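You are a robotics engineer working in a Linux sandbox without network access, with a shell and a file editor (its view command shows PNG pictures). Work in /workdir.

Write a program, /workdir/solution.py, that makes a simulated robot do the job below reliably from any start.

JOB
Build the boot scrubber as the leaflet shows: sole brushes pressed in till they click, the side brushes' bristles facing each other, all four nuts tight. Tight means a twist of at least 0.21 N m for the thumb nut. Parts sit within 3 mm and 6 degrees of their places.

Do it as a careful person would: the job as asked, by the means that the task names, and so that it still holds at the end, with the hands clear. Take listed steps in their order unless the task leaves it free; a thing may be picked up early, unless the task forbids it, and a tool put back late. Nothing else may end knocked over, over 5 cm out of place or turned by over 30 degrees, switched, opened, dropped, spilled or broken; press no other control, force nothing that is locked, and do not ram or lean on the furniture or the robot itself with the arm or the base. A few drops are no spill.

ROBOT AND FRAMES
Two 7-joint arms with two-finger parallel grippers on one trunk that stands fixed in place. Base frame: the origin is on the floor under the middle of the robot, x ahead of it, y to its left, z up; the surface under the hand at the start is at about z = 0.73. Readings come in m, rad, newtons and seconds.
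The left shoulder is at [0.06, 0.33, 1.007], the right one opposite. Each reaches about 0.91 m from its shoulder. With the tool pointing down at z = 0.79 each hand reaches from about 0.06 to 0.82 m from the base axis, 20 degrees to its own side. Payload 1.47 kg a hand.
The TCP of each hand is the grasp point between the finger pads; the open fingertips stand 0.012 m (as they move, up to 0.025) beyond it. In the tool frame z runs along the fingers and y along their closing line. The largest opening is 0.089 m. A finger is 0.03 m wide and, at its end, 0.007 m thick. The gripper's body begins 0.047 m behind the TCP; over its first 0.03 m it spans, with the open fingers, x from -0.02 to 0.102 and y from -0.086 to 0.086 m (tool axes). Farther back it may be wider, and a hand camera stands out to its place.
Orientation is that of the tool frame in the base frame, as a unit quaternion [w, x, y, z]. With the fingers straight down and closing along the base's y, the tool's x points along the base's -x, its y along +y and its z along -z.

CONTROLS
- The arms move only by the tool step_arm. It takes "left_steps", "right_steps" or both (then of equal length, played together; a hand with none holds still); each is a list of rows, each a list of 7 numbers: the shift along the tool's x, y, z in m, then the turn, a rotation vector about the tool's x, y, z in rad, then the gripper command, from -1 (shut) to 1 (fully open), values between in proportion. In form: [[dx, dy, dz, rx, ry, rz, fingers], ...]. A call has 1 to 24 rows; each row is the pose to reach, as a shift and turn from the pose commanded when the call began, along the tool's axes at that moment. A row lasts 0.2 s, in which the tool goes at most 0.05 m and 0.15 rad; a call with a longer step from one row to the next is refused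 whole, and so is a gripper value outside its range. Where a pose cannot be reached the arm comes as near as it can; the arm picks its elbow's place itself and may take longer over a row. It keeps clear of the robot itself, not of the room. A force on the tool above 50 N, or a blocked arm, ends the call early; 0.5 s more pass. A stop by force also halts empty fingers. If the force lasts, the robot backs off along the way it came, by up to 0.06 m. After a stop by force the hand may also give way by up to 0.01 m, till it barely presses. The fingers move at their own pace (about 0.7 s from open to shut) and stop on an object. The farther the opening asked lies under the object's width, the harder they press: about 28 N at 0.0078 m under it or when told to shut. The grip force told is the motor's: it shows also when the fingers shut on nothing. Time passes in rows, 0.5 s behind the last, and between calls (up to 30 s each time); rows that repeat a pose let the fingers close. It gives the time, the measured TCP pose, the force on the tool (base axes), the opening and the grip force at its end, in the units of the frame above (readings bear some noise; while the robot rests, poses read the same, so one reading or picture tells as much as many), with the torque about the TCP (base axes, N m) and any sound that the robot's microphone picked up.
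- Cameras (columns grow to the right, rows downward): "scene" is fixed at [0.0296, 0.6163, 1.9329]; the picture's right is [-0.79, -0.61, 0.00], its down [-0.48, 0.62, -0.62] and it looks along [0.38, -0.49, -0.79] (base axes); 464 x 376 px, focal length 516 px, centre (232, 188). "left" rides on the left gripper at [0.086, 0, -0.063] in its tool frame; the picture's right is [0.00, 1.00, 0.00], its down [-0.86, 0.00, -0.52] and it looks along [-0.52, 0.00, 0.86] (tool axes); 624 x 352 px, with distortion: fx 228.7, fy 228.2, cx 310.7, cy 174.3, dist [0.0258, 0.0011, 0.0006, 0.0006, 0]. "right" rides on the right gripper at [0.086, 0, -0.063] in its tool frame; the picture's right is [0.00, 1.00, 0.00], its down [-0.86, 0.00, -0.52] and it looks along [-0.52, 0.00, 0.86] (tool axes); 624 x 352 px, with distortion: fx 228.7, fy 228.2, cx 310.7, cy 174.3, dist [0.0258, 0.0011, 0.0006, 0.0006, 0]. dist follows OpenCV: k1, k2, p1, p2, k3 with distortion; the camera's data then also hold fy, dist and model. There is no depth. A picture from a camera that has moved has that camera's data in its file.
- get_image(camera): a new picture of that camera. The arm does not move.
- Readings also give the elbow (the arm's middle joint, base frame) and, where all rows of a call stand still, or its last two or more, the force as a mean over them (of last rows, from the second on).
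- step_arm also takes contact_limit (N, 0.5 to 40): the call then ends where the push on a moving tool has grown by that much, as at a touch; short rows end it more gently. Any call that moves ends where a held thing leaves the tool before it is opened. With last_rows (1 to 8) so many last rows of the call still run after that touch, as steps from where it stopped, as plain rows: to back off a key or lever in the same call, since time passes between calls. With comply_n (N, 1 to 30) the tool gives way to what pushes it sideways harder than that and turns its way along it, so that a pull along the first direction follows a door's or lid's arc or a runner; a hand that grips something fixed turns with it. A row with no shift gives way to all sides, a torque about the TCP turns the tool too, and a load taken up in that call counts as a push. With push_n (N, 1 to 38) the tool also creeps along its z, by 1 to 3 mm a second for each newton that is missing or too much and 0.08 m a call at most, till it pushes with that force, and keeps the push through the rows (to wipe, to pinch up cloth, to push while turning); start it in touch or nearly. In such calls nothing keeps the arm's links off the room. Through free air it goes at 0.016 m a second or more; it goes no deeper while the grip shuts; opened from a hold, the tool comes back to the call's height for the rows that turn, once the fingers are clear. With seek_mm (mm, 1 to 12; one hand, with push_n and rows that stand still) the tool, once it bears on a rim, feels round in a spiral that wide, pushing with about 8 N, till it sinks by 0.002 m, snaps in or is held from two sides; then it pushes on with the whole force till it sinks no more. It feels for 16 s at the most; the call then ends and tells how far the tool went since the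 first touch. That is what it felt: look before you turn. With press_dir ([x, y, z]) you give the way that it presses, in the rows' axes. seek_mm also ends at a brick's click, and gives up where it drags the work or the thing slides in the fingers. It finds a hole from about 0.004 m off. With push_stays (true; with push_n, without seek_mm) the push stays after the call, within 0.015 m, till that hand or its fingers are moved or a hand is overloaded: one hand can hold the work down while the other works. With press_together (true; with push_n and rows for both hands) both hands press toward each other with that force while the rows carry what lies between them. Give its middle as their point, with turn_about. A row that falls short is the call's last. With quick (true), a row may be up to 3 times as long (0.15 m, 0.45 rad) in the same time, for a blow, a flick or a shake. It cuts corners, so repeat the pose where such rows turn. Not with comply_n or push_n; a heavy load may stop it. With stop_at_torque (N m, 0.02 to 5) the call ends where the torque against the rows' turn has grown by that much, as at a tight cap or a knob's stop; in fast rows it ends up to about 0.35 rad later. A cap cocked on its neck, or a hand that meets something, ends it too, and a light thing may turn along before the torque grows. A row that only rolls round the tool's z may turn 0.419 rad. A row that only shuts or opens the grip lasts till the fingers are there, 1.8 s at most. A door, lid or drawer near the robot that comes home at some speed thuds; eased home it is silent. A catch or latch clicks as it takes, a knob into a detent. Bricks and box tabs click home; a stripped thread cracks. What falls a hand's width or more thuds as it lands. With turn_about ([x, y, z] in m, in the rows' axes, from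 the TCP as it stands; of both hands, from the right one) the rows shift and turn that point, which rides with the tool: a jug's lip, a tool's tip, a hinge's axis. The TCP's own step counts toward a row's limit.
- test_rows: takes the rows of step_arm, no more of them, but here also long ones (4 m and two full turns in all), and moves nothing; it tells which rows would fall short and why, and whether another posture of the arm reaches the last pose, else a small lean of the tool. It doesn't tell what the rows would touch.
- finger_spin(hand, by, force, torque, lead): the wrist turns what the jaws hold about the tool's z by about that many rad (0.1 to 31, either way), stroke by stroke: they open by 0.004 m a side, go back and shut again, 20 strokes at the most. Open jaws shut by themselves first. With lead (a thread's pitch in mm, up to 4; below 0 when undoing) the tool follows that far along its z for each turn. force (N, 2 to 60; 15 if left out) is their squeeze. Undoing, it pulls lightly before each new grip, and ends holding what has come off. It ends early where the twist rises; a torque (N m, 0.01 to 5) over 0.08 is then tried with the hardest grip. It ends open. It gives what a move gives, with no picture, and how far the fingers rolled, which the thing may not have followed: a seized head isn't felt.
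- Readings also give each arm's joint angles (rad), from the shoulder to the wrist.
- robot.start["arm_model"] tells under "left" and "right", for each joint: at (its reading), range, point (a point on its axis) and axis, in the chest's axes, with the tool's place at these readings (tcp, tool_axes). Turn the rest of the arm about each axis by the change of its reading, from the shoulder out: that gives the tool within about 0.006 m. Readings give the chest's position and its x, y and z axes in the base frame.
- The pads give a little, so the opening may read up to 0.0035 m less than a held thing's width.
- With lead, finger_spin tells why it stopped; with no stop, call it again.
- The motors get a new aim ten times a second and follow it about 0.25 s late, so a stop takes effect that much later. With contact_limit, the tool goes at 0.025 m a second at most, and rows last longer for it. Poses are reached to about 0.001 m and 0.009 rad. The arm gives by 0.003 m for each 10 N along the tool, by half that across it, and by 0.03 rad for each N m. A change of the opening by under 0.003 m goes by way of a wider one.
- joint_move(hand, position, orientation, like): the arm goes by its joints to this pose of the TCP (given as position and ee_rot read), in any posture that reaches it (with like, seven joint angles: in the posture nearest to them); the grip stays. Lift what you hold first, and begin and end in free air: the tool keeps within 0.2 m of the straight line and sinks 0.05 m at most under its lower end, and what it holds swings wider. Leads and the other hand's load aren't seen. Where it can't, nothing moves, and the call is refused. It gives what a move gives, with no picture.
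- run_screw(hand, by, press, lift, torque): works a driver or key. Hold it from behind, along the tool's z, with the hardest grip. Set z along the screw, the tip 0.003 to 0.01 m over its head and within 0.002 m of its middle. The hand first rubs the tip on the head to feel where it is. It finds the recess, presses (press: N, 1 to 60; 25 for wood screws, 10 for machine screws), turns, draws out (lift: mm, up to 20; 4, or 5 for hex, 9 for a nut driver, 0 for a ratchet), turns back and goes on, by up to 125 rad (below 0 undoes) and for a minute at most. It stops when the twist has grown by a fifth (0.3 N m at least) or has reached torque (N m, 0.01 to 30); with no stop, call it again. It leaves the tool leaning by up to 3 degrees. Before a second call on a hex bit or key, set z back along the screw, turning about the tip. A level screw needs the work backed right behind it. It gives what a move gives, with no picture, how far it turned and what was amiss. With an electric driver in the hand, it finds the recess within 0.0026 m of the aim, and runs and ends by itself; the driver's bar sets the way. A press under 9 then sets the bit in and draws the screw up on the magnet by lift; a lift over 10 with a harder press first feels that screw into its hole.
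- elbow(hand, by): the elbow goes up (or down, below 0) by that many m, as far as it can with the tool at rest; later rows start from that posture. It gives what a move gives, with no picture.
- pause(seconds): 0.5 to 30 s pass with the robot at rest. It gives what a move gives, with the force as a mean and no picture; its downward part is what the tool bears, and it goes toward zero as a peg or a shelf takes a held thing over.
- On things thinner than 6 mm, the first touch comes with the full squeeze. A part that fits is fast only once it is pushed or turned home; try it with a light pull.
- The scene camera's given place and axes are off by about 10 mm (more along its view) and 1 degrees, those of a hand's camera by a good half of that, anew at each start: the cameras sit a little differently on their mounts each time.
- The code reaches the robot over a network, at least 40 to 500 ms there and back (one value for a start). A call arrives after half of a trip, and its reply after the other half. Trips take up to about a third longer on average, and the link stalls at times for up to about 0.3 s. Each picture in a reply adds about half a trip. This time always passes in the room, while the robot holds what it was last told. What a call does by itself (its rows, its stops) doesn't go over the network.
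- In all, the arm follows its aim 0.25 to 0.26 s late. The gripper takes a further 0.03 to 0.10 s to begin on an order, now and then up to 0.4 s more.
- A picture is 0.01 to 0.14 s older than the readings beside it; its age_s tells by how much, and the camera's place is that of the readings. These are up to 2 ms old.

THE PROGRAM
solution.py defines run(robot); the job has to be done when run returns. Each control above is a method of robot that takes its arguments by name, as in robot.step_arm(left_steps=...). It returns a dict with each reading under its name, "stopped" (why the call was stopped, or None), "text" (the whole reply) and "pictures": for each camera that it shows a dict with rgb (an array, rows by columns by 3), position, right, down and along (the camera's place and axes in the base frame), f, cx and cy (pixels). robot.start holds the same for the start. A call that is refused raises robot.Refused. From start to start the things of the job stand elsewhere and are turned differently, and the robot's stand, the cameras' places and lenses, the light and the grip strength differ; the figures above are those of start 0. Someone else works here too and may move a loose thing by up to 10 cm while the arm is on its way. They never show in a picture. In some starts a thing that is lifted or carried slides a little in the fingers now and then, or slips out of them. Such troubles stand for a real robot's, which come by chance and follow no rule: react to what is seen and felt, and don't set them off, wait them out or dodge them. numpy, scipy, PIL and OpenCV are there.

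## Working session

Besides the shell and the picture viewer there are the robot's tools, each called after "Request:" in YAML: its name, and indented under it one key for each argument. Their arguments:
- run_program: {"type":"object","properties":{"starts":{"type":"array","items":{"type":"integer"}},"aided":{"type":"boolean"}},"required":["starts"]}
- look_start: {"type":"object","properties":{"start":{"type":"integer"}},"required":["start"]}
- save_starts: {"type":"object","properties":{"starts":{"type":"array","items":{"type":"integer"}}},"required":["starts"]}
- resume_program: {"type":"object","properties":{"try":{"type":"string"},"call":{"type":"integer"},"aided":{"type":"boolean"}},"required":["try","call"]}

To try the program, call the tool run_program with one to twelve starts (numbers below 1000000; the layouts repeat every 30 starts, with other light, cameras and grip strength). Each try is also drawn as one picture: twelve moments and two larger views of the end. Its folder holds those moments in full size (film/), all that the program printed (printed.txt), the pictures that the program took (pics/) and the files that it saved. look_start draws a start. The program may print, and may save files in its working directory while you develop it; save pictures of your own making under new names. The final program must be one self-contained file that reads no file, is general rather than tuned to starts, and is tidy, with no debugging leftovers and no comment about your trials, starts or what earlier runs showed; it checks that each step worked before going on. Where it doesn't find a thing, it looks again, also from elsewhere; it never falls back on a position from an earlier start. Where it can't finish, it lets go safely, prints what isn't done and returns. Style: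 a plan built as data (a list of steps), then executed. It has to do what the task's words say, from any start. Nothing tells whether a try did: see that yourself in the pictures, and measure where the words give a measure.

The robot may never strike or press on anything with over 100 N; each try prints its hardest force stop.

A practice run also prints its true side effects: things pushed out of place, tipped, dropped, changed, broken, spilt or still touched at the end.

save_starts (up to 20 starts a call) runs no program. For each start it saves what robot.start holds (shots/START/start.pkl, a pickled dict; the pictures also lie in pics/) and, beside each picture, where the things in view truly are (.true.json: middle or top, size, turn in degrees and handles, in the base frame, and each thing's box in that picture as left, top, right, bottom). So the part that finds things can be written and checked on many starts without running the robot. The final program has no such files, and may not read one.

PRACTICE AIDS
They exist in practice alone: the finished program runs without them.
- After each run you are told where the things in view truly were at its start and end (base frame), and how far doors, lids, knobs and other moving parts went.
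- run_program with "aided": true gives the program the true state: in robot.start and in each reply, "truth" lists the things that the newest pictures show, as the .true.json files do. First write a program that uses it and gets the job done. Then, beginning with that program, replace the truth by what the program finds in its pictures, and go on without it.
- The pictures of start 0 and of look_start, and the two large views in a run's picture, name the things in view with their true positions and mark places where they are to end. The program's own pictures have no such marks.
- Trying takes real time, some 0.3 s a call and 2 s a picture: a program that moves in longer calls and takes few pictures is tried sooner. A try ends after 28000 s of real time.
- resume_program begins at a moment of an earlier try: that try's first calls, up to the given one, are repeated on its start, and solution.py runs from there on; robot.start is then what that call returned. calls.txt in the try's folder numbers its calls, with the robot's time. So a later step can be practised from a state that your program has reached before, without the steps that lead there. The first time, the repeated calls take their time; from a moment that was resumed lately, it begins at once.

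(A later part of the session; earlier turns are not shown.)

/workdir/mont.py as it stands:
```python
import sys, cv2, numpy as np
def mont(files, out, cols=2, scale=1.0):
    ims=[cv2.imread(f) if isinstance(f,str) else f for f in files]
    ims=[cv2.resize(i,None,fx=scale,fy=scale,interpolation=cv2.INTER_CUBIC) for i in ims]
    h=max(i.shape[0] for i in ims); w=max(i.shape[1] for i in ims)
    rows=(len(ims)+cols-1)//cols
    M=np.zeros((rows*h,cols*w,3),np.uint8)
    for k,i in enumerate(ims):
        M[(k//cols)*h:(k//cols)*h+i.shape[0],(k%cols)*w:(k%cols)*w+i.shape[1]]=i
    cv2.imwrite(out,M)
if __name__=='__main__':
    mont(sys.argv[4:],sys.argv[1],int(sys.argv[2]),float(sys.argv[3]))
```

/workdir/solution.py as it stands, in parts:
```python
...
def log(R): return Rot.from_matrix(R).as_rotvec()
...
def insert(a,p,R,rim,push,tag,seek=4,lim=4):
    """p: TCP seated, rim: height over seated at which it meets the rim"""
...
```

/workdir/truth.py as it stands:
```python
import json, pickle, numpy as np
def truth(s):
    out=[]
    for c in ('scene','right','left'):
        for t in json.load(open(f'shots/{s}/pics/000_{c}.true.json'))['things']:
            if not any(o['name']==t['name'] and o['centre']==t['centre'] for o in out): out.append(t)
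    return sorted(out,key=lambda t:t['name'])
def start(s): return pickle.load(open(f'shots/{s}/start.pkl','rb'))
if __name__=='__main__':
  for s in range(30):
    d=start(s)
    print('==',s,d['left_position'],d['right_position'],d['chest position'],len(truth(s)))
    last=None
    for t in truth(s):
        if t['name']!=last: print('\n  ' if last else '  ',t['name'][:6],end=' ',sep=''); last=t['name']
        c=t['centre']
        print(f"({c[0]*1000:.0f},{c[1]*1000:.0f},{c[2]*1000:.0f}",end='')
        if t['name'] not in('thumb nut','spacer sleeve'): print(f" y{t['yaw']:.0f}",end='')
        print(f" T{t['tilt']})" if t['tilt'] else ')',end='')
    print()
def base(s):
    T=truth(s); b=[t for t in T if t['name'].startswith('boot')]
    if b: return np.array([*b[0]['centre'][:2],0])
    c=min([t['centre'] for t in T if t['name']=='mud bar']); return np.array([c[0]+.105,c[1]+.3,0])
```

```bash
mkdir -p /workdir/src; cd /workdir/src; cat > s1_geometry.py <<'E'
"""Builds the boot scrubber in the order of its leaflet.

Both hand cameras are first calibrated on the scrubber's base. The loose parts are then found by
their colours and fitted with edge models. PLAN lists the fifteen fittings; for each one a part,
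an arm and a grasp are chosen, and every step is checked by sight or by feel before the next.
"""
import itertools
from dataclasses import dataclass

import cv2
import numpy as np
from scipy import ndimage
from scipy.spatial.transform import Rotation


class Setback(Exception):
    """Something did not go as planned; the table is looked over again and the step retried."""


# ------------------------------------------------------------------------------------ poses

X, Y, Z = np.eye(3)


def turn(vector):
    return cv2.Rodrigues(np.asarray(vector, float))[0]


def turn_of(matrix):
    return Rotation.from_matrix(matrix[:3, :3]).as_rotvec()


def pose(position=(0, 0, 0), rotation=np.eye(3)):
    frame = np.eye(4)
    frame[:3, :3], frame[:3, 3] = rotation, position
    return frame


def spin(vector):
    return pose(rotation=turn(vector))


def inverse(frame):
    return pose(-frame[:3, :3].T @ frame[:3, 3], frame[:3, :3].T)


def carry(frame, points):
    return np.asarray(points) @ frame[:3, :3].T + frame[:3, 3]


def shifted(frame, shift):
    return pose(shift) @ frame


def twisted(frame, twist, centre):
    """The frame turned about a point by twist[3:] and shifted by twist[:3]."""
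    return pose(centre + twist[:3]) @ spin(twist[3:]) @ pose(-centre) @ frame


def between(first, second, share):
    step = inverse(first) @ second
    return first @ pose(share * step[:3, 3], turn(share * turn_of(step)))


def downward(yaw, pitch=0.0):
    """Tool orientation with the fingers down; a positive pitch lifts the camera."""
    return turn(yaw * Z) @ turn(pitch * Y) @ np.diag([-1.0, 1.0, -1.0])


def length(vectors):
    return np.linalg.norm(vectors, axis=-1)


def unit(vectors):
    return vectors / np.maximum(length(vectors), 1e-12)[..., None]


def angle(first, second):
    return float(np.arccos(np.clip(first @ second, -1, 1)))


def ramp(values, low, high):
    return np.clip((values - low) / (high - low), 0, 1)


# ----------------------------------------------------------------------------------- solids

class Solids:
    """A bundle of boxes and cylinders, for clearances and for lines of sight."""

    def __init__(self, frames=(), halves=(), rounds=()):
        self.frames = np.reshape(frames, (-1, 4, 4))
        self.halves = np.reshape(halves, (-1, 3))
        self.rounds = np.array(rounds, bool)

    def __add__(self, other):
        return Solids(np.r_[self.frames, other.frames], np.r_[self.halves, other.halves],
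                      np.r_[self.rounds, other.rounds])

    def at(self, frame):
        return Solids(frame @ self.frames, self.halves, self.rounds)

    def grown(self, margin):
        return Solids(self.frames, self.halves + margin, self.rounds)

    def _local(self, points):
        return (points[None] - self.frames[:, None, :3, 3]) @ self.frames[:, :3, :3]

    def _distances(self, points):
        local = self._local(points)
        over = np.abs(local) - self.halves[:, None]
        radial = np.hypot(local[self.rounds, :, 0], local[self.rounds, :, 1])
        over[self.rounds, :, 0] = radial - self.halves[self.rounds, :1]
        over[self.rounds, :, 1] = -1
        return length(np.maximum(over, 0)) + np.minimum(over.max(2), 0)

    def near(self, point, radius):
        keep = self._distances(np.array([point]))[:, 0] < radius
        return Solids(self.frames[keep], self.halves[keep], self.rounds[keep])

    def distance(self, points):
        """Signed distance of each point from the nearest solid."""
        return self._distances(points).min(0, initial=1.0)

    def hide(self, eye, points):
        """Which points cannot be seen from the eye."""
        origin = self._local(eye[None])
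        ray = self._local(points) - origin + 1e-12
        first, second = (self.halves[:, None] - origin) / ray, (-self.halves[:, None] - origin) / ray
        enter, leave = np.minimum(first, second).max(2), np.maximum(first, second).min(2)
        return ((enter < leave) & (leave > 0) & (enter < 1)).any(0)

    def skin(self, spacing):
        """Points that cover the surfaces."""
        clouds = []
        for frame, half, is_round in zip(self.frames, self.halves, self.rounds):
            axes = [np.linspace(-1, 1, 1 + int(np.ceil(2 * h / spacing))) for h in half]
            cloud = np.stack(np.meshgrid(*axes), -1).reshape(-1, 3)
            cloud = cloud[np.abs(cloud).max(1) == 1]
            if is_round:
                cloud[:, :2] = unit(cloud[:, :2]) * np.abs(cloud[:, :2]).max(1)[:, None]
            clouds.append(carry(frame, cloud * half))
        return np.concatenate(clouds)


def box(xs, ys, zs):
    spans = np.array([xs, ys, zs], float)
    return Solids(pose(spans.mean(1)), np.ptp(spans, axis=1) / 2, [False])


def cylinder(radius, zs, x=0.0, y=0.0):
    return Solids(pose([x, y, np.mean(zs)]), [radius, radius, np.ptp(zs) / 2], [True])


def beam(first, second, across, width, thickness):
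    """A box from one point to another, `width` wide in the direction `across`."""
    first, second = np.array(first, float), np.array(second, float)
    along = unit(second - first)
    across = unit(across - along * (across @ along))
    frame = pose((first + second) / 2, np.c_[across, np.cross(along, across), along])
    return Solids(frame, [width / 2, thickness / 2, length(second - first) / 2], [False])


def bundle(solids):
    return sum(solids, Solids())


def span(half, middle=0.0):
    return middle - half, middle + half


# ------------------------------------------------------------------------------ edge models

# Weights of red, green and blue whose sum is higher inside an outline than outside it.
WOOD, BRIGHT, DARK = (1, 0, -1), (0.5, 0, 0.5), (-0.3, -0.4, -0.3)
RED, BRASS, GREEN = (1, -1, 0), (0, 1, -0.4), (0, 1, -1)


def rectangle(xs, ys):
    (left, right), (low, high) = sorted(xs), sorted(ys)
    return np.array([[left, low], [right, low], [right, high], [left, high]])


def circle(radius, x=0.0, y=0.0):
    sides = 24 if radius > 0.006 else 16
    angles = np.arange(sides) * 2 * np.pi / sides
    return np.c_[np.cos(angles), np.sin(angles)] * radius / np.cos(np.pi / sides) + [x, y]


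def edge(first, second, out, faces, colour, weight):
    """Rows of: point, tangent, outward direction, both face normals, colour, weight."""
    count = max(1, round(length(second - first) / 0.004))
    rest = np.r_[unit(second - first), unit(out), faces[0], faces[1], colour, weight]
    return [np.r_[first + (second - first) * (k + 0.5) / count, rest] for k in range(count)]


def sides_of(corners, z):
    corners = np.c_[corners, np.full(len(corners), z)]
    return [(a, b, np.cross(unit(b - a), Z)) for a, b in zip(corners, np.roll(corners, -1, 0))]


def face(corners, z, facing, colour, weight=1.0):
    """The outline of a flat patch that faces up (1) or down (-1)."""
    return [row for a, b, out in sides_of(corners, z)
            for row in edge(a, b, out, (facing * Z, 0 * Z), colour, weight)]


def prism(corners, zs, colour, weight=1.0):
    """All edges of a prism; those on its silhouette are picked out for each picture."""
    sides, rise, rows = sides_of(corners, zs[0]), (zs[1] - zs[0]) * Z, []
    for (a, b, out), (_, _, beyond) in zip(sides, sides[1:] + sides[:1]):
        rows += edge(a, b, out - Z, (out, -Z), colour, weight)
        rows += edge(a + rise, b + rise, out + Z, (out, Z), colour, weight)
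        rows += edge(b, b + rise, out + beyond, (out, beyond), colour, weight)
    return rows


def turned(rows, frame):
    rows = np.array(rows)
    vectors = rows[:, 3:15].reshape(-1, 4, 3) @ frame[:3, :3].T
    return list(np.c_[carry(frame, rows[:, :3]), vectors.reshape(-1, 12), rows[:, 15:]])


# ------------------------------------------------------------------------------ the gripper

OPEN = 0.0889
CAMERA_TILT = np.arcsin(0.5175)
CAMERA = pose([0.086, 0, -0.0632], turn(-CAMERA_TILT * Y) @ turn(np.pi / 2 * Z))
HAND_BODY = bundle([
    box(span(0.028), span(0.053), (-0.078, -0.047)), box(span(0.037), span(0.054), (-0.16, -0.078)),
    box((-0.058, -0.03), span(0.015), (-0.125, -0.077)), cylinder(0.05, (-0.29, -0.16))])
HAND_CAMERA = bundle([
    beam([0.083, 0, -0.069], [0.101, 0, -0.094], Y, 0.03, 0.026),
    beam([0.09, 0, -0.089], [0.037, 0, -0.121], Y, 0.016, 0.012)])


def fingertip(gap):
    """How far the fingertips stand beyond the TCP; they swing on a link."""
    return np.sqrt(0.055 ** 2 - (gap / 2 - 0.0081) ** 2) - 0.030


def fingers(gap):
    half, tip = gap / 2, fingertip(gap)
    knee = [0, np.interp(half, [0, 0.018, 0.0445], [0.047, 0.063, 0.080]),
            np.interp(half, [0, 0.018, 0.0445], [-0.041, -0.048, -0.060])]
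    finger = bundle([
        box(span(0.016), (half, half + 0.007), (tip - 0.009, tip)),
        box(span(0.016), (half, half + 0.0135), (tip - 0.042, tip - 0.008)),
        beam([0, half + 0.008, tip - 0.042], [0, 0.02 + 0.35 * (half - 0.008), -0.05], X, 0.028, 0.013),
        beam([0, half + 0.009, tip - 0.048], knee, X, 0.014, 0.014),
        beam(knee, [0, 0.05, -0.085], X, 0.014, 0.016)])
    return finger + finger.at(spin(np.pi * Z))


# ------------------------------------------------------------------------------ the station
# Its frame lies on the floor under the middle of the scrubber's base.

TABLE = 0.730
BOARD = TABLE + 0.012
PLATE = BOARD + 0.010
STUD_TOP = PLATE + 0.099
BOARD_SPAN = (-0.215, 0.145), span(0.44)
PLATE_SPAN = span(0.135), span(0.12)
POCKETS = (-0.062, 0.0, 0.062)
SLOTS = (-0.12, 0.12)
STUDS = [(x, y) for y in (0.092, -0.092) for x in (0.065, -0.065)]


def bracket(x, y, inner, wall, reach):
    """The three walls of a U that opens toward the middle of the base."""
    end, outer = y + np.sign(y) * wall, inner + wall
    return [((x - outer, x + outer), (y, end))] + [
        ((x + side * inner, x + side * outer), (y - np.sign(y) * reach, y)) for side in (-1, 1)]


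POCKET_WALLS = [w for x in POCKETS for y in span(0.0605) for w in bracket(x, y, 0.0185, 0.003, 0.030)]
SLOT_WALLS = [w for x in SLOTS for y in span(0.0705) for w in bracket(x, y, 0.0035, 0.004, 0.020)]
POCKET_TOP, SLOT_TOP = PLATE + 0.008, PLATE + 0.020
BASE_EDGES = np.array(
    [row for w in POCKET_WALLS for row in face(rectangle(*w), POCKET_TOP, 1, BRIGHT)]
    + [row for w in SLOT_WALLS for row in face(rectangle(*w), SLOT_TOP, 1, BRIGHT)]
    + prism(rectangle(*PLATE_SPAN), (BOARD, PLATE), GREEN, 0.3))
STUD_SOLIDS = bundle(cylinder(0.004, (PLATE, STUD_TOP), x, y) for x, y in STUDS)
FLOORS = bundle([box((-0.25, 0.6), (-0.62, 0.8), (TABLE - 0.04, TABLE)),
                 box(*BOARD_SPAN, (TABLE, BOARD)), box(*PLATE_SPAN, (BOARD, PLATE))])
FITTINGS = bundle(
    [box(*w, (PLATE, POCKET_TOP)) for w in POCKET_WALLS] + [box(*w, (PLATE, SLOT_TOP)) for w in SLOT_WALLS]
    + [box(BOARD_SPAN[0], span(0.006, y), (BOARD, BOARD + 0.014)) for y in span(0.434)]
    + [box(span(0.011, x), span(0.017, y), (BOARD, BOARD + 0.014))
       for x in (-0.105, -0.035) for y in span(0.062, -0.30)]
    + [cylinder(0.004, (BOARD, BOARD + 0.014), -0.17, y) for y in (0.205, 0.265, 0.325, 0.385)])
SURROUNDINGS = bundle([
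    beam([0.19, 0.015, TABLE - 0.01], [0.30, 0.015, TABLE + 0.30], Y, 0.53, 0.05),
    box((-0.8, 0.8), (-0.9, -0.62), (TABLE, 1.8))])
TRUNK = bundle([box((-0.2, 0.16), span(0.45), (0.6, 0.75))]
               + [cylinder(0.08, (0.75, 1.08), 0.06, y) for y in span(0.33)])


# -------------------------------------------------------------------------------- the parts
# A part's frame lies in the middle of its underside, x along it and z up, as it is fitted.

@dataclass(eq=False)
class Kind:
    name: str
    count: int
    solids: Solids
    edges: list
    middle: tuple
    width: float
    is_round: bool = False

    def __post_init__(self):
        self.edges, self.middle = np.array(self.edges), np.array(self.middle)
        self.skin = self.solids.skin(0.006)


def both_ends(corners, height, colour, weight=1.0):
    return face(corners, height, 1, colour, weight) + face(corners, 0, -1, colour, weight)


SOLE = Kind('sole brush', 3, box(span(0.06), span(0.018), (0, 0.04)),
            prism(rectangle(span(0.06), span(0.018)), (0, 0.018), WOOD)
            + prism(rectangle(span(0.057), span(0.016)), (0.018, 0.039), DARK, 0.2),
            (0, 0, 0.02), 0.036)
BAR = Kind('mud bar', 2, box(span(0.07), span(0.003), (0, 0.048)),
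           face(rectangle(span(0.07), span(0.003)), 0.047, 1, BRIGHT),
           (0, 0, 0.024), 0.006)
SLEEVE = Kind('sleeve', 4, cylinder(0.01, (0, 0.045)),
              both_ends(circle(0.0095), 0.045, BRIGHT) + both_ends(circle(0.0045), 0.045, DARK),
              (0, 0, 0.0225), 0.02, True)
SIDE = Kind('side brush', 2,
            box(span(0.095), span(0.013), (0, 0.04)) + box(span(0.085), (0.013, 0.038), (0.002, 0.038)),
            prism(rectangle(span(0.095), span(0.013)), (0, 0.04), WOOD)
            + [row for x in span(0.065) for row in both_ends(circle(0.005, x), 0.04, DARK)]
            + prism(rectangle(span(0.085), (0.013, 0.037)), (0.004, 0.036), DARK, 0.2),
            (0, 0.0125, 0.02), 0.051)
NUT = Kind('thumb nut', 4, cylinder(0.0075, (0, 0.005)) + cylinder(0.015, (0.005, 0.016)),
           prism(circle(0.0142), (0.005, 0.0155), RED, 0.5) + face(circle(0.0065), 0.016, 1, BRASS)
           + face(circle(0.0075), 0, -1, BRASS) + both_ends(circle(0.0042), 0.016, DARK),
           (0, 0, 0.008), 0.029, True)
KINDS = (SOLE, BAR, SLEEVE, SIDE, NUT)
E
cat > s3_arm.py <<'E'


# --------------------------------------------------------------------------------- the arms

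class Chain:
    """The kinematics of one arm, kept in the posture with the elbow straight up."""

    FREE = [0, 1, 3, 4, 5, 6]

    def __init__(self, model, chest):
        self.home, self.limits = np.array(model['at']), np.array(model['range'])
        self.points, self.axes = carry(chest, model['point']), unit(np.array(model['axis']) @ chest[:3, :3].T)
        self.tool = chest @ pose(model['tcp'], Rotation.from_matrix(np.transpose(model['tool_axes'])).as_matrix())
        self.shoulder = self.points[0]

    def forward(self, angles):
        """The tool's pose, and a point on each joint's axis with its direction."""
        rotation, shift, points, axes = np.eye(3), np.zeros(3), [], []
        for point, axis, change in zip(self.points, self.axes, angles - self.home):
            points.append(rotation @ point + shift)
            axes.append(rotation @ axis)
            rotation = rotation @ turn(axis * change)
            shift = points[-1] - rotation @ point
        return pose(shift, rotation) @ self.tool, np.array(points), np.array(axes)

    def wrist(self, target):
        flange = carry(target, -0.247 * Z)
        outward = flange - self.shoulder
        return flange - 0.076 * unit(outward - target[:3, 2] * (outward @ target[:3, 2]))

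    def stretch(self, target):
        return length(self.wrist(target) - self.shoulder)

    def solve(self, target, margin=0.04):
        """Joint angles for a pose of the tool, or None if it is out of comfortable reach."""
        if not 0.13 < self.stretch(target) < 0.642:
            return None
        outward = self.wrist(target) - self.shoulder
        angles = np.array([np.arctan2(outward[1], outward[0]) * self.axes[0, 2], 0.2, 0, 1.9, 0, 1.0, 0])
        for _ in range(40):
            frame, points, axes = self.forward(angles)
            error = np.r_[target[:3, 3] - frame[:3, 3], 0.3 * turn_of(target @ frame.T[:4, :4] * 1.0)
                          if False else 0.3 * turn_of(target[:3, :3] @ frame[:3, :3].T)]
            if length(error) < 2e-4:
                angles[6] = (angles[6] + np.pi) % (2 * np.pi) - np.pi
                room = np.minimum(angles - self.limits[:, 0], self.limits[:, 1] - angles)
                return angles if room.min() > margin and angles[3] > 0.6 and angles[5] > 0.15 else None
            jacobian = np.r_[np.cross(axes, frame[:3, 3] - points).T, 0.3 * axes.T][:, self.FREE]
            step = jacobian.T @ np.linalg.solve(jacobian @ jacobian.T + 1e-4 * np.eye(6), error)
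            angles[self.FREE] += step * min(1, 0.5 / np.abs(step[:5]).max())
        return None
E
python - <<'E'
import re
s=open('s3_arm.py').read()
s=s.replace("""0.3 * turn_of(target @ frame.T[:4, :4] * 1.0)
                          if False else 0.3 * turn_of""","0.3 * turn_of")
open('s3_arm.py','w').write(s)
E
cat s1_geometry.py s3_arm.py > /tmp/m.py; cd /workdir; python - <<'E'
import sys,time; sys.path.insert(0,'/tmp')
from m import *
from truth import start
from geo import M
print(CAMERA[:3,:3]-M)
st=start(0); ch=pose(st['chest position'],np.transpose(st['chest axes']))
for n in ('left','right'):
    c=Chain(st['arm_model'][n],ch); t=time.time()
    for yaw in np.arange(-3,3.2,.5): print(n,yaw,c.solve(pose([.55,0,.8],downward(yaw,.3))))
    print(time.time()-t)
print([(k.name,len(k.edges),len(k.skin)) for k in KINDS],len(BASE_EDGES),len(fingers(.03).skin(.004)),len((HAND_BODY+HAND_CAMERA).skin(.007)))
E
```

```text
[[0. 0. 0.]
 [0. 0. 0.]
 [0. 0. 0.]]
left -3.0 [ 0.6333  0.5056  0.      1.9355 -0.4271  0.5225  1.1275]
left -2.5 [ 0.6733  0.5683  0.      1.7925 -0.4326  0.7504  1.6289]
left -2.0 [ 0.6881  0.6581  0.      1.611  -0.351   0.9807  2.042 ]
left -1.5 [ 0.6727  0.7545  0.      1.4239 -0.2375  1.1793  2.4287]
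left -1.0 [ 0.6339  0.8304  0.      1.2784 -0.1097  1.3153  2.818 ]
left -0.5 None
left 0.0 [ 0.536   0.8071  0.      1.323   0.1583  1.2749 -2.6723]
left 0.5 [ 0.5046  0.7197  0.      1.491   0.2819  1.1114 -2.2858]
left 1.0 [ 0.5     0.6226  0.      1.6814  0.3867  0.8971 -1.8939]
left 1.5 [ 0.5258  0.5411  0.      1.8512  0.4458  0.6633 -1.4578]
left 2.0 [ 0.569   0.4912  0.      1.9756  0.3784  0.4484 -0.8962]
left 2.5 [ 0.5925  0.4737  0.      2.0358  0.0447  0.3326 -0.0894]
left 3.0 [ 0.6098  0.4854  0.      1.9934 -0.3376  0.4143  0.7608]
0.0938560962677002
right -3.0 [ 0.609   0.4846  0.      1.9945 -0.3375  0.4141  0.7604]
right -2.5 [ 0.5917  0.4729  0.      2.0368  0.0451  0.3324 -0.0901]
right -2.0 [ 0.5682  0.4903  0.      1.9767  0.3789  0.4483 -0.897 ]
right -1.5 [ 0.525   0.5402  0.      1.8525  0.4461  0.6631 -1.4585]
right -1.0 [ 0.4993  0.6215  0.      1.6829  0.387   0.8968 -1.8945]
right -0.5 [ 0.5038  0.7185  0.      1.4929  0.282   1.1109 -2.2863]
right 0.0 [ 0.5351  0.8056  0.      1.3253  0.1584  1.2742 -2.6727]
right 0.5 None
right 1.0 [ 0.633   0.8288  0.      1.2809 -0.1097  1.3145  2.8179]
right 1.5 [ 0.6718  0.7531  0.      1.4259 -0.2375  1.1787  2.4286]
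right 2.0 [ 0.6872  0.6569  0.      1.6127 -0.3511  0.9802  2.0418]
right 2.5 [ 0.6723  0.5673  0.      1.7939 -0.4327  0.7501  1.6288]
right 3.0 [ 0.6325  0.5047  0.      1.9366 -0.4271  0.5223  1.1273]
0.09385466575622559
[('sole brush', 336, 606), ('mud bar', 74, 450), ('sleeve', 80, 162), ('side brush', 544, 1540), ('thumb nut', 200, 124)] 1020 2072 3520
```

```bash
cd /workdir/src; cat >> s3_arm.py <<'E'


class Arm:
    """One arm with its gripper and camera. `aim` is the commanded pose, `pose` the measured one."""

    def __init__(self, robot, name):
        start = robot.start
        self.robot, self.name, self.side = robot, name, 1 if name == 'left' else -1
        self.chain = Chain(start['arm_model'][name], pose(start['chest position'], np.transpose(start['chest axes'])))
        self.mount, self.gain = CAMERA.copy(), np.ones(3, np.float32)
        self.opening, self.held, self.heard_click = OPEN, None, False
        self.read(start)
        self.aim = self.pose.copy()

    def read(self, reply):
        w, x, y, z = reply[self.name + '_ee_rot']
        self.pose = pose(reply[self.name + '_position'], Rotation.from_quat([x, y, z, w]).as_matrix())
        self.force = np.array(reply[self.name + '_contact_force'])
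        self.torque = np.array(reply[self.name + '_ft_torque'])
        self.angles = np.array(reply[self.name + '_joint angles'])
        self.gap = reply[self.name + '_finger_gap']

    def call(self, control, **arguments):
        """Runs a control and returns why it was stopped, or ''."""
        try:
            reply = getattr(self.robot, control)(**arguments)
        except self.robot.Refused as refusal:
            raise Setback(f'{control} was refused: {refusal}')
        self.read(reply)
        self.heard_click |= any(word in line for line in reply['text'].splitlines() if line.startswith('heard')
                                for word in ('snap', 'click'))
        stopped = reply['stopped'] or ''
        if 'left the tool' in stopped:
            self.aim = self.pose.copy()
            raise Setback(f'the part slipped from the {self.name} hand')
        return stopped

    def rows(self, targets, **options):
        steps = [inverse(self.aim) @ target for target in targets]
        grip = float(np.clip(2 * self.opening / OPEN - 1, -1, 1))
        rows = [[*step[:3, 3].tolist(), *turn_of(step).tolist(), grip] for step in steps]
        return self.call('step_arm', **{self.name + '_steps': rows}, **options)

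    def line(self, target, step=0.03, settle=0, touch=None):
        """Moves straight to a pose. With `touch` it stops at that force; tells whether it arrived."""
        start, move = self.aim, inverse(self.aim) @ target
        count = int(np.ceil(max(min(length(move[:3, 3]) / step, 24 - settle), length(turn_of(move)) / 0.12, 1)))
        targets = [between(start, target, (k + 1) / count) for k in range(count)] + [target] * settle
        stopped = self.rows(targets, **({'contact_limit': touch} if touch else {}))
        if not stopped:
            self.aim = target
        elif "on the row's line" in stopped:
            way = target[:3, 3] - start[:3, 3]
            share = (self.pose[:3, 3] - start[:3, 3]) @ way / max(way @ way, 1e-12)
            self.aim = between(start, target, np.clip(share, 0, 1))
        else:
            self.aim = self.pose.copy()
            if not touch:
                raise Setback(f'the {self.name} arm was stopped: {stopped}')
        return not stopped

    def swing(self, target, angles):
        x, y, z, w = Rotation.from_matrix(target[:3, :3]).as_quat().tolist()
        stopped = self.call('joint_move', hand=self.name, position=target[:3, 3].tolist(),
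                            orientation=[w, x, y, z], like=angles.tolist())
        self.aim = self.pose.copy() if stopped else target
        if stopped:
            raise Setback(f'the {self.name} arm was stopped: {stopped}')

    def grip(self, opening):
        self.opening = min(opening, OPEN)
        if self.rows([self.aim]):
            self.aim = self.pose.copy()

    def solids(self):
        """The hand and the arm's links, where they stand now."""
        _, joints, _ = self.chain.forward(self.angles)
        links = [beam(a, b, unit(np.cross(b - a, Z + 0.01)), 0.11, 0.11) for a, b in (joints[[0, 3]], joints[[3, 5]])]
        return (fingers(self.gap) + HAND_BODY + HAND_CAMERA).at(self.pose) + bundle(links)
E
cat > dev_rec.py <<'E'


# ---- development only: records all calls
import pickle, time
np.set_printoptions(suppress=True, linewidth=200, precision=4)
class Rec:
    def __init__(s, robot):
        s.r = robot; s.start = robot.start; s.Refused = robot.Refused; s.log = []; s.t0 = time.time(); s.clock = 0
        s.truth = robot.start.get('truth'); s.add('start', {}, robot.start)
    def add(s, name, kw, rep):
        rep = dict(rep); pics = {}
        for k, p in (rep.get('pictures') or {}).items():
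            p = dict(p); p['rgb'] = cv2.imencode('.png', np.asarray(p['rgb']))[1]; pics[k] = p
        rep['pictures'] = pics; s.log.append((name, kw, rep, time.time() - s.t0)); s.clock = rep.get('clock', s.clock)
        if rep.get('truth') is not None: s.truth = rep['truth']
    def note(s, *a): s.log.append(('note', a, {}, time.time() - s.t0))
    def save(s): pickle.dump(s.log, open('rec.pkl', 'wb'))
    def __getattr__(s, name):
        def f(**kw):
            try: rep = getattr(s.r, name)(**kw)
            except s.Refused as e:
                s.log.append((name, kw, {'refused': str(e), 'pictures': {}}, time.time() - s.t0)); raise
            s.add(name, kw, rep); return rep
        return f
E
cat > dev_collect.py <<'E'
def run(robot):
    rec = Rec(robot)
    try: collect(rec)
    finally: rec.save()
def within(arm, x, y, z, far):
    d = np.array([x, y]) - arm.chain.shoulder[:2]
    return np.r_[arm.chain.shoulder[:2] + unit(d) * np.clip(length(d), 0.27, far), z]
def collect(robot):
    T = robot.start['truth']; c = min(t['centre'] for t in T if t['name'] == 'mud bar'); B = np.array([c[0] + .105, c[1] + .3, 0])
    arms = [Arm(robot, n) for n in ('left', 'right')]
    def go(a, t, tag=None):
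        q = a.chain.solve(t)
        if q is None: print('no ik', tag, t[:3, 3]); return
        a.swing(t, q)
        if tag: robot.note(tag); robot.get_image(camera=a.name)
    def park(a):
        go(a, pose([0.30, a.side * 0.42, 1.02], downward(a.side * -2.2 + np.pi * 0, 0.0)), 'park')
    H = np.pi / 2
    for a in arms:
        d = np.array([0.30, a.side * .40, 1.02]); go(a, pose(d, downward(0 if False else a.side * H)))
    for a in arms:
        p = within(a, B[0], B[1], 0.93, 0.66); az = np.arctan2(*(p - a.chain.shoulder)[1::-1])
        for k in range(4): go(a, pose(p, downward(az + a.side * (0.6 + k * 1.7))), 'cal')
        for dx, dy, yaw, pitch in ((-0.2, 0.08, H, 0.3), (0.08, 0.31, H, 0.3), (-0.08, 0.38, -H, 0.3), (-0.2, 0.33, H, 0.3)):
            go(a, pose(within(a, B[0] + dx, B[1] + a.side * dy, 1.0, 0.62), downward(a.side * yaw, pitch)), 'survey')
        go(a, pose([0.30, a.side * .40, 1.02], downward(a.side * H)), 'park')
E
cd ..; cat src/s1_geometry.py src/s3_arm.py src/dev_rec.py src/dev_collect.py > solution.py
cat > t_cover.py <<'E'
import sys; sys.path.insert(0,'.')
from solution import *
from truth import start,base
from mont import mont
ims=[]
for s in (2,22,25,8,10,0):
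    st=start(s); B=base(s)
    class R: start=st
    arms=[Arm(R,n) for n in ('left','right')]; H=np.pi/2; views=[]
    for a in arms:
        p = within(a, B[0], B[1], 0.93, 0.66); az = np.arctan2(*(p - a.chain.shoulder)[1::-1])
        for k in range(4): views.append((a,pose(p, downward(az + a.side * (0.6 + k * 1.7)))))
        for dx, dy, yaw, pitch in ((-0.2, 0.08, H, 0.3), (0.08, 0.31, H, 0.3), (-0.08, 0.38, -H, 0.3), (-0.2, 0.33, H, 0.3)):
            views.append((a,pose(within(a, B[0] + dx, B[1] + a.side * dy, 1.0, 0.62), downward(a.side * yaw, pitch))))
    xs=np.arange(.35,-.27,-.005); ys=np.arange(.62,-.62,-.005)
    P=np.stack(np.broadcast_arrays(xs[:,None]+B[0],ys[None]+B[1],.76),-1).reshape(-1,3); n=np.zeros(len(P))
    for k,(a,t) in enumerate(views):
        q=a.chain.solve(t)
        if q is None: print(s,a.name,'no ik'); continue
        if k%8<4 and len(sys.argv)>1: continue
        C=t@CAMERA; Q=carry(inverse(C),P); u=Q[:,0]/Q[:,2]*229; v=Q[:,1]/Q[:,2]*229
        n+=(Q[:,2]>0)&(abs(u)<290)&(abs(v)<168)&(length(Q)<.5)&~fingers(OPEN).at(t).hide(C[:3,3],P)
    im=cv2.applyColorMap((np.minimum(n,6)*42).astype('u1').reshape(len(xs),-1),cv2.COLORMAP_JET); im[n.reshape(len(xs),-1)<2]=0
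    cv2.rectangle(im,(int(.18/.005),int(.205/.005)),(int(1.06/.005),int(.565/.005)),(255,255,255)); ims.append(im)
mont(ims,'v/a.png',3,2.4)
E
python t_cover.py only
```

```text
(no output)
```

View /workdir/v/a.png

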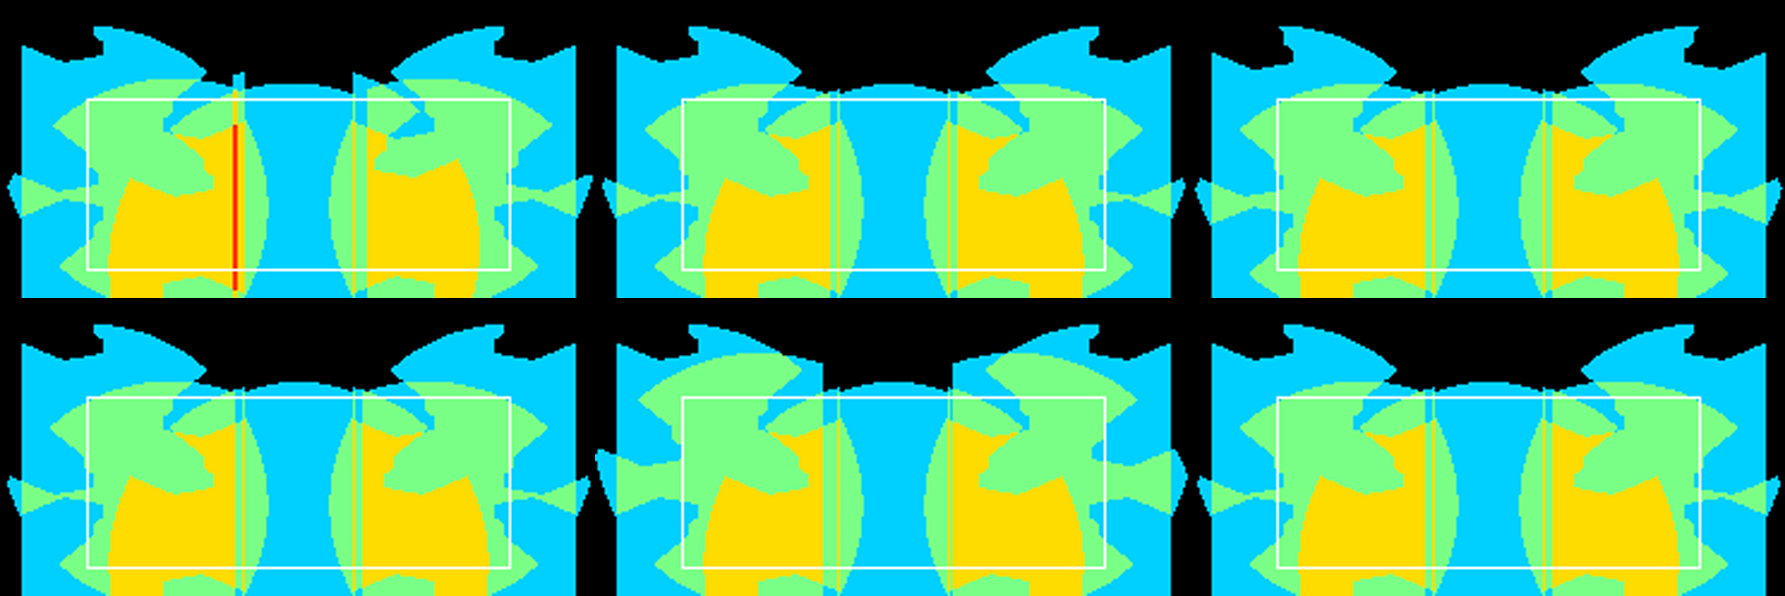

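```bash
cd /workdir; sed -i 's/for dx, dy, yaw, pitch in ((-0.2, 0.08, H, 0.3), (0.08, 0.31, H, 0.3), (-0.08, 0.38, -H, 0.3), (-0.2, 0.33, H, 0.3)):/for dx, dy, yaw, pitch in ((0.03, 0.10, -H, 0.3), (-0.08, 0.38, -H, 0.3), (0.08, 0.31, H, 0.3), (-0.2, 0.08, H, 0.3), (-0.2, 0.33, H, 0.3)):/' src/dev_collect.py; cat src/s1_geometry.py src/s3_arm.py src/dev_rec.py src/dev_collect.py > solution.py
```

```text
(no output)
```

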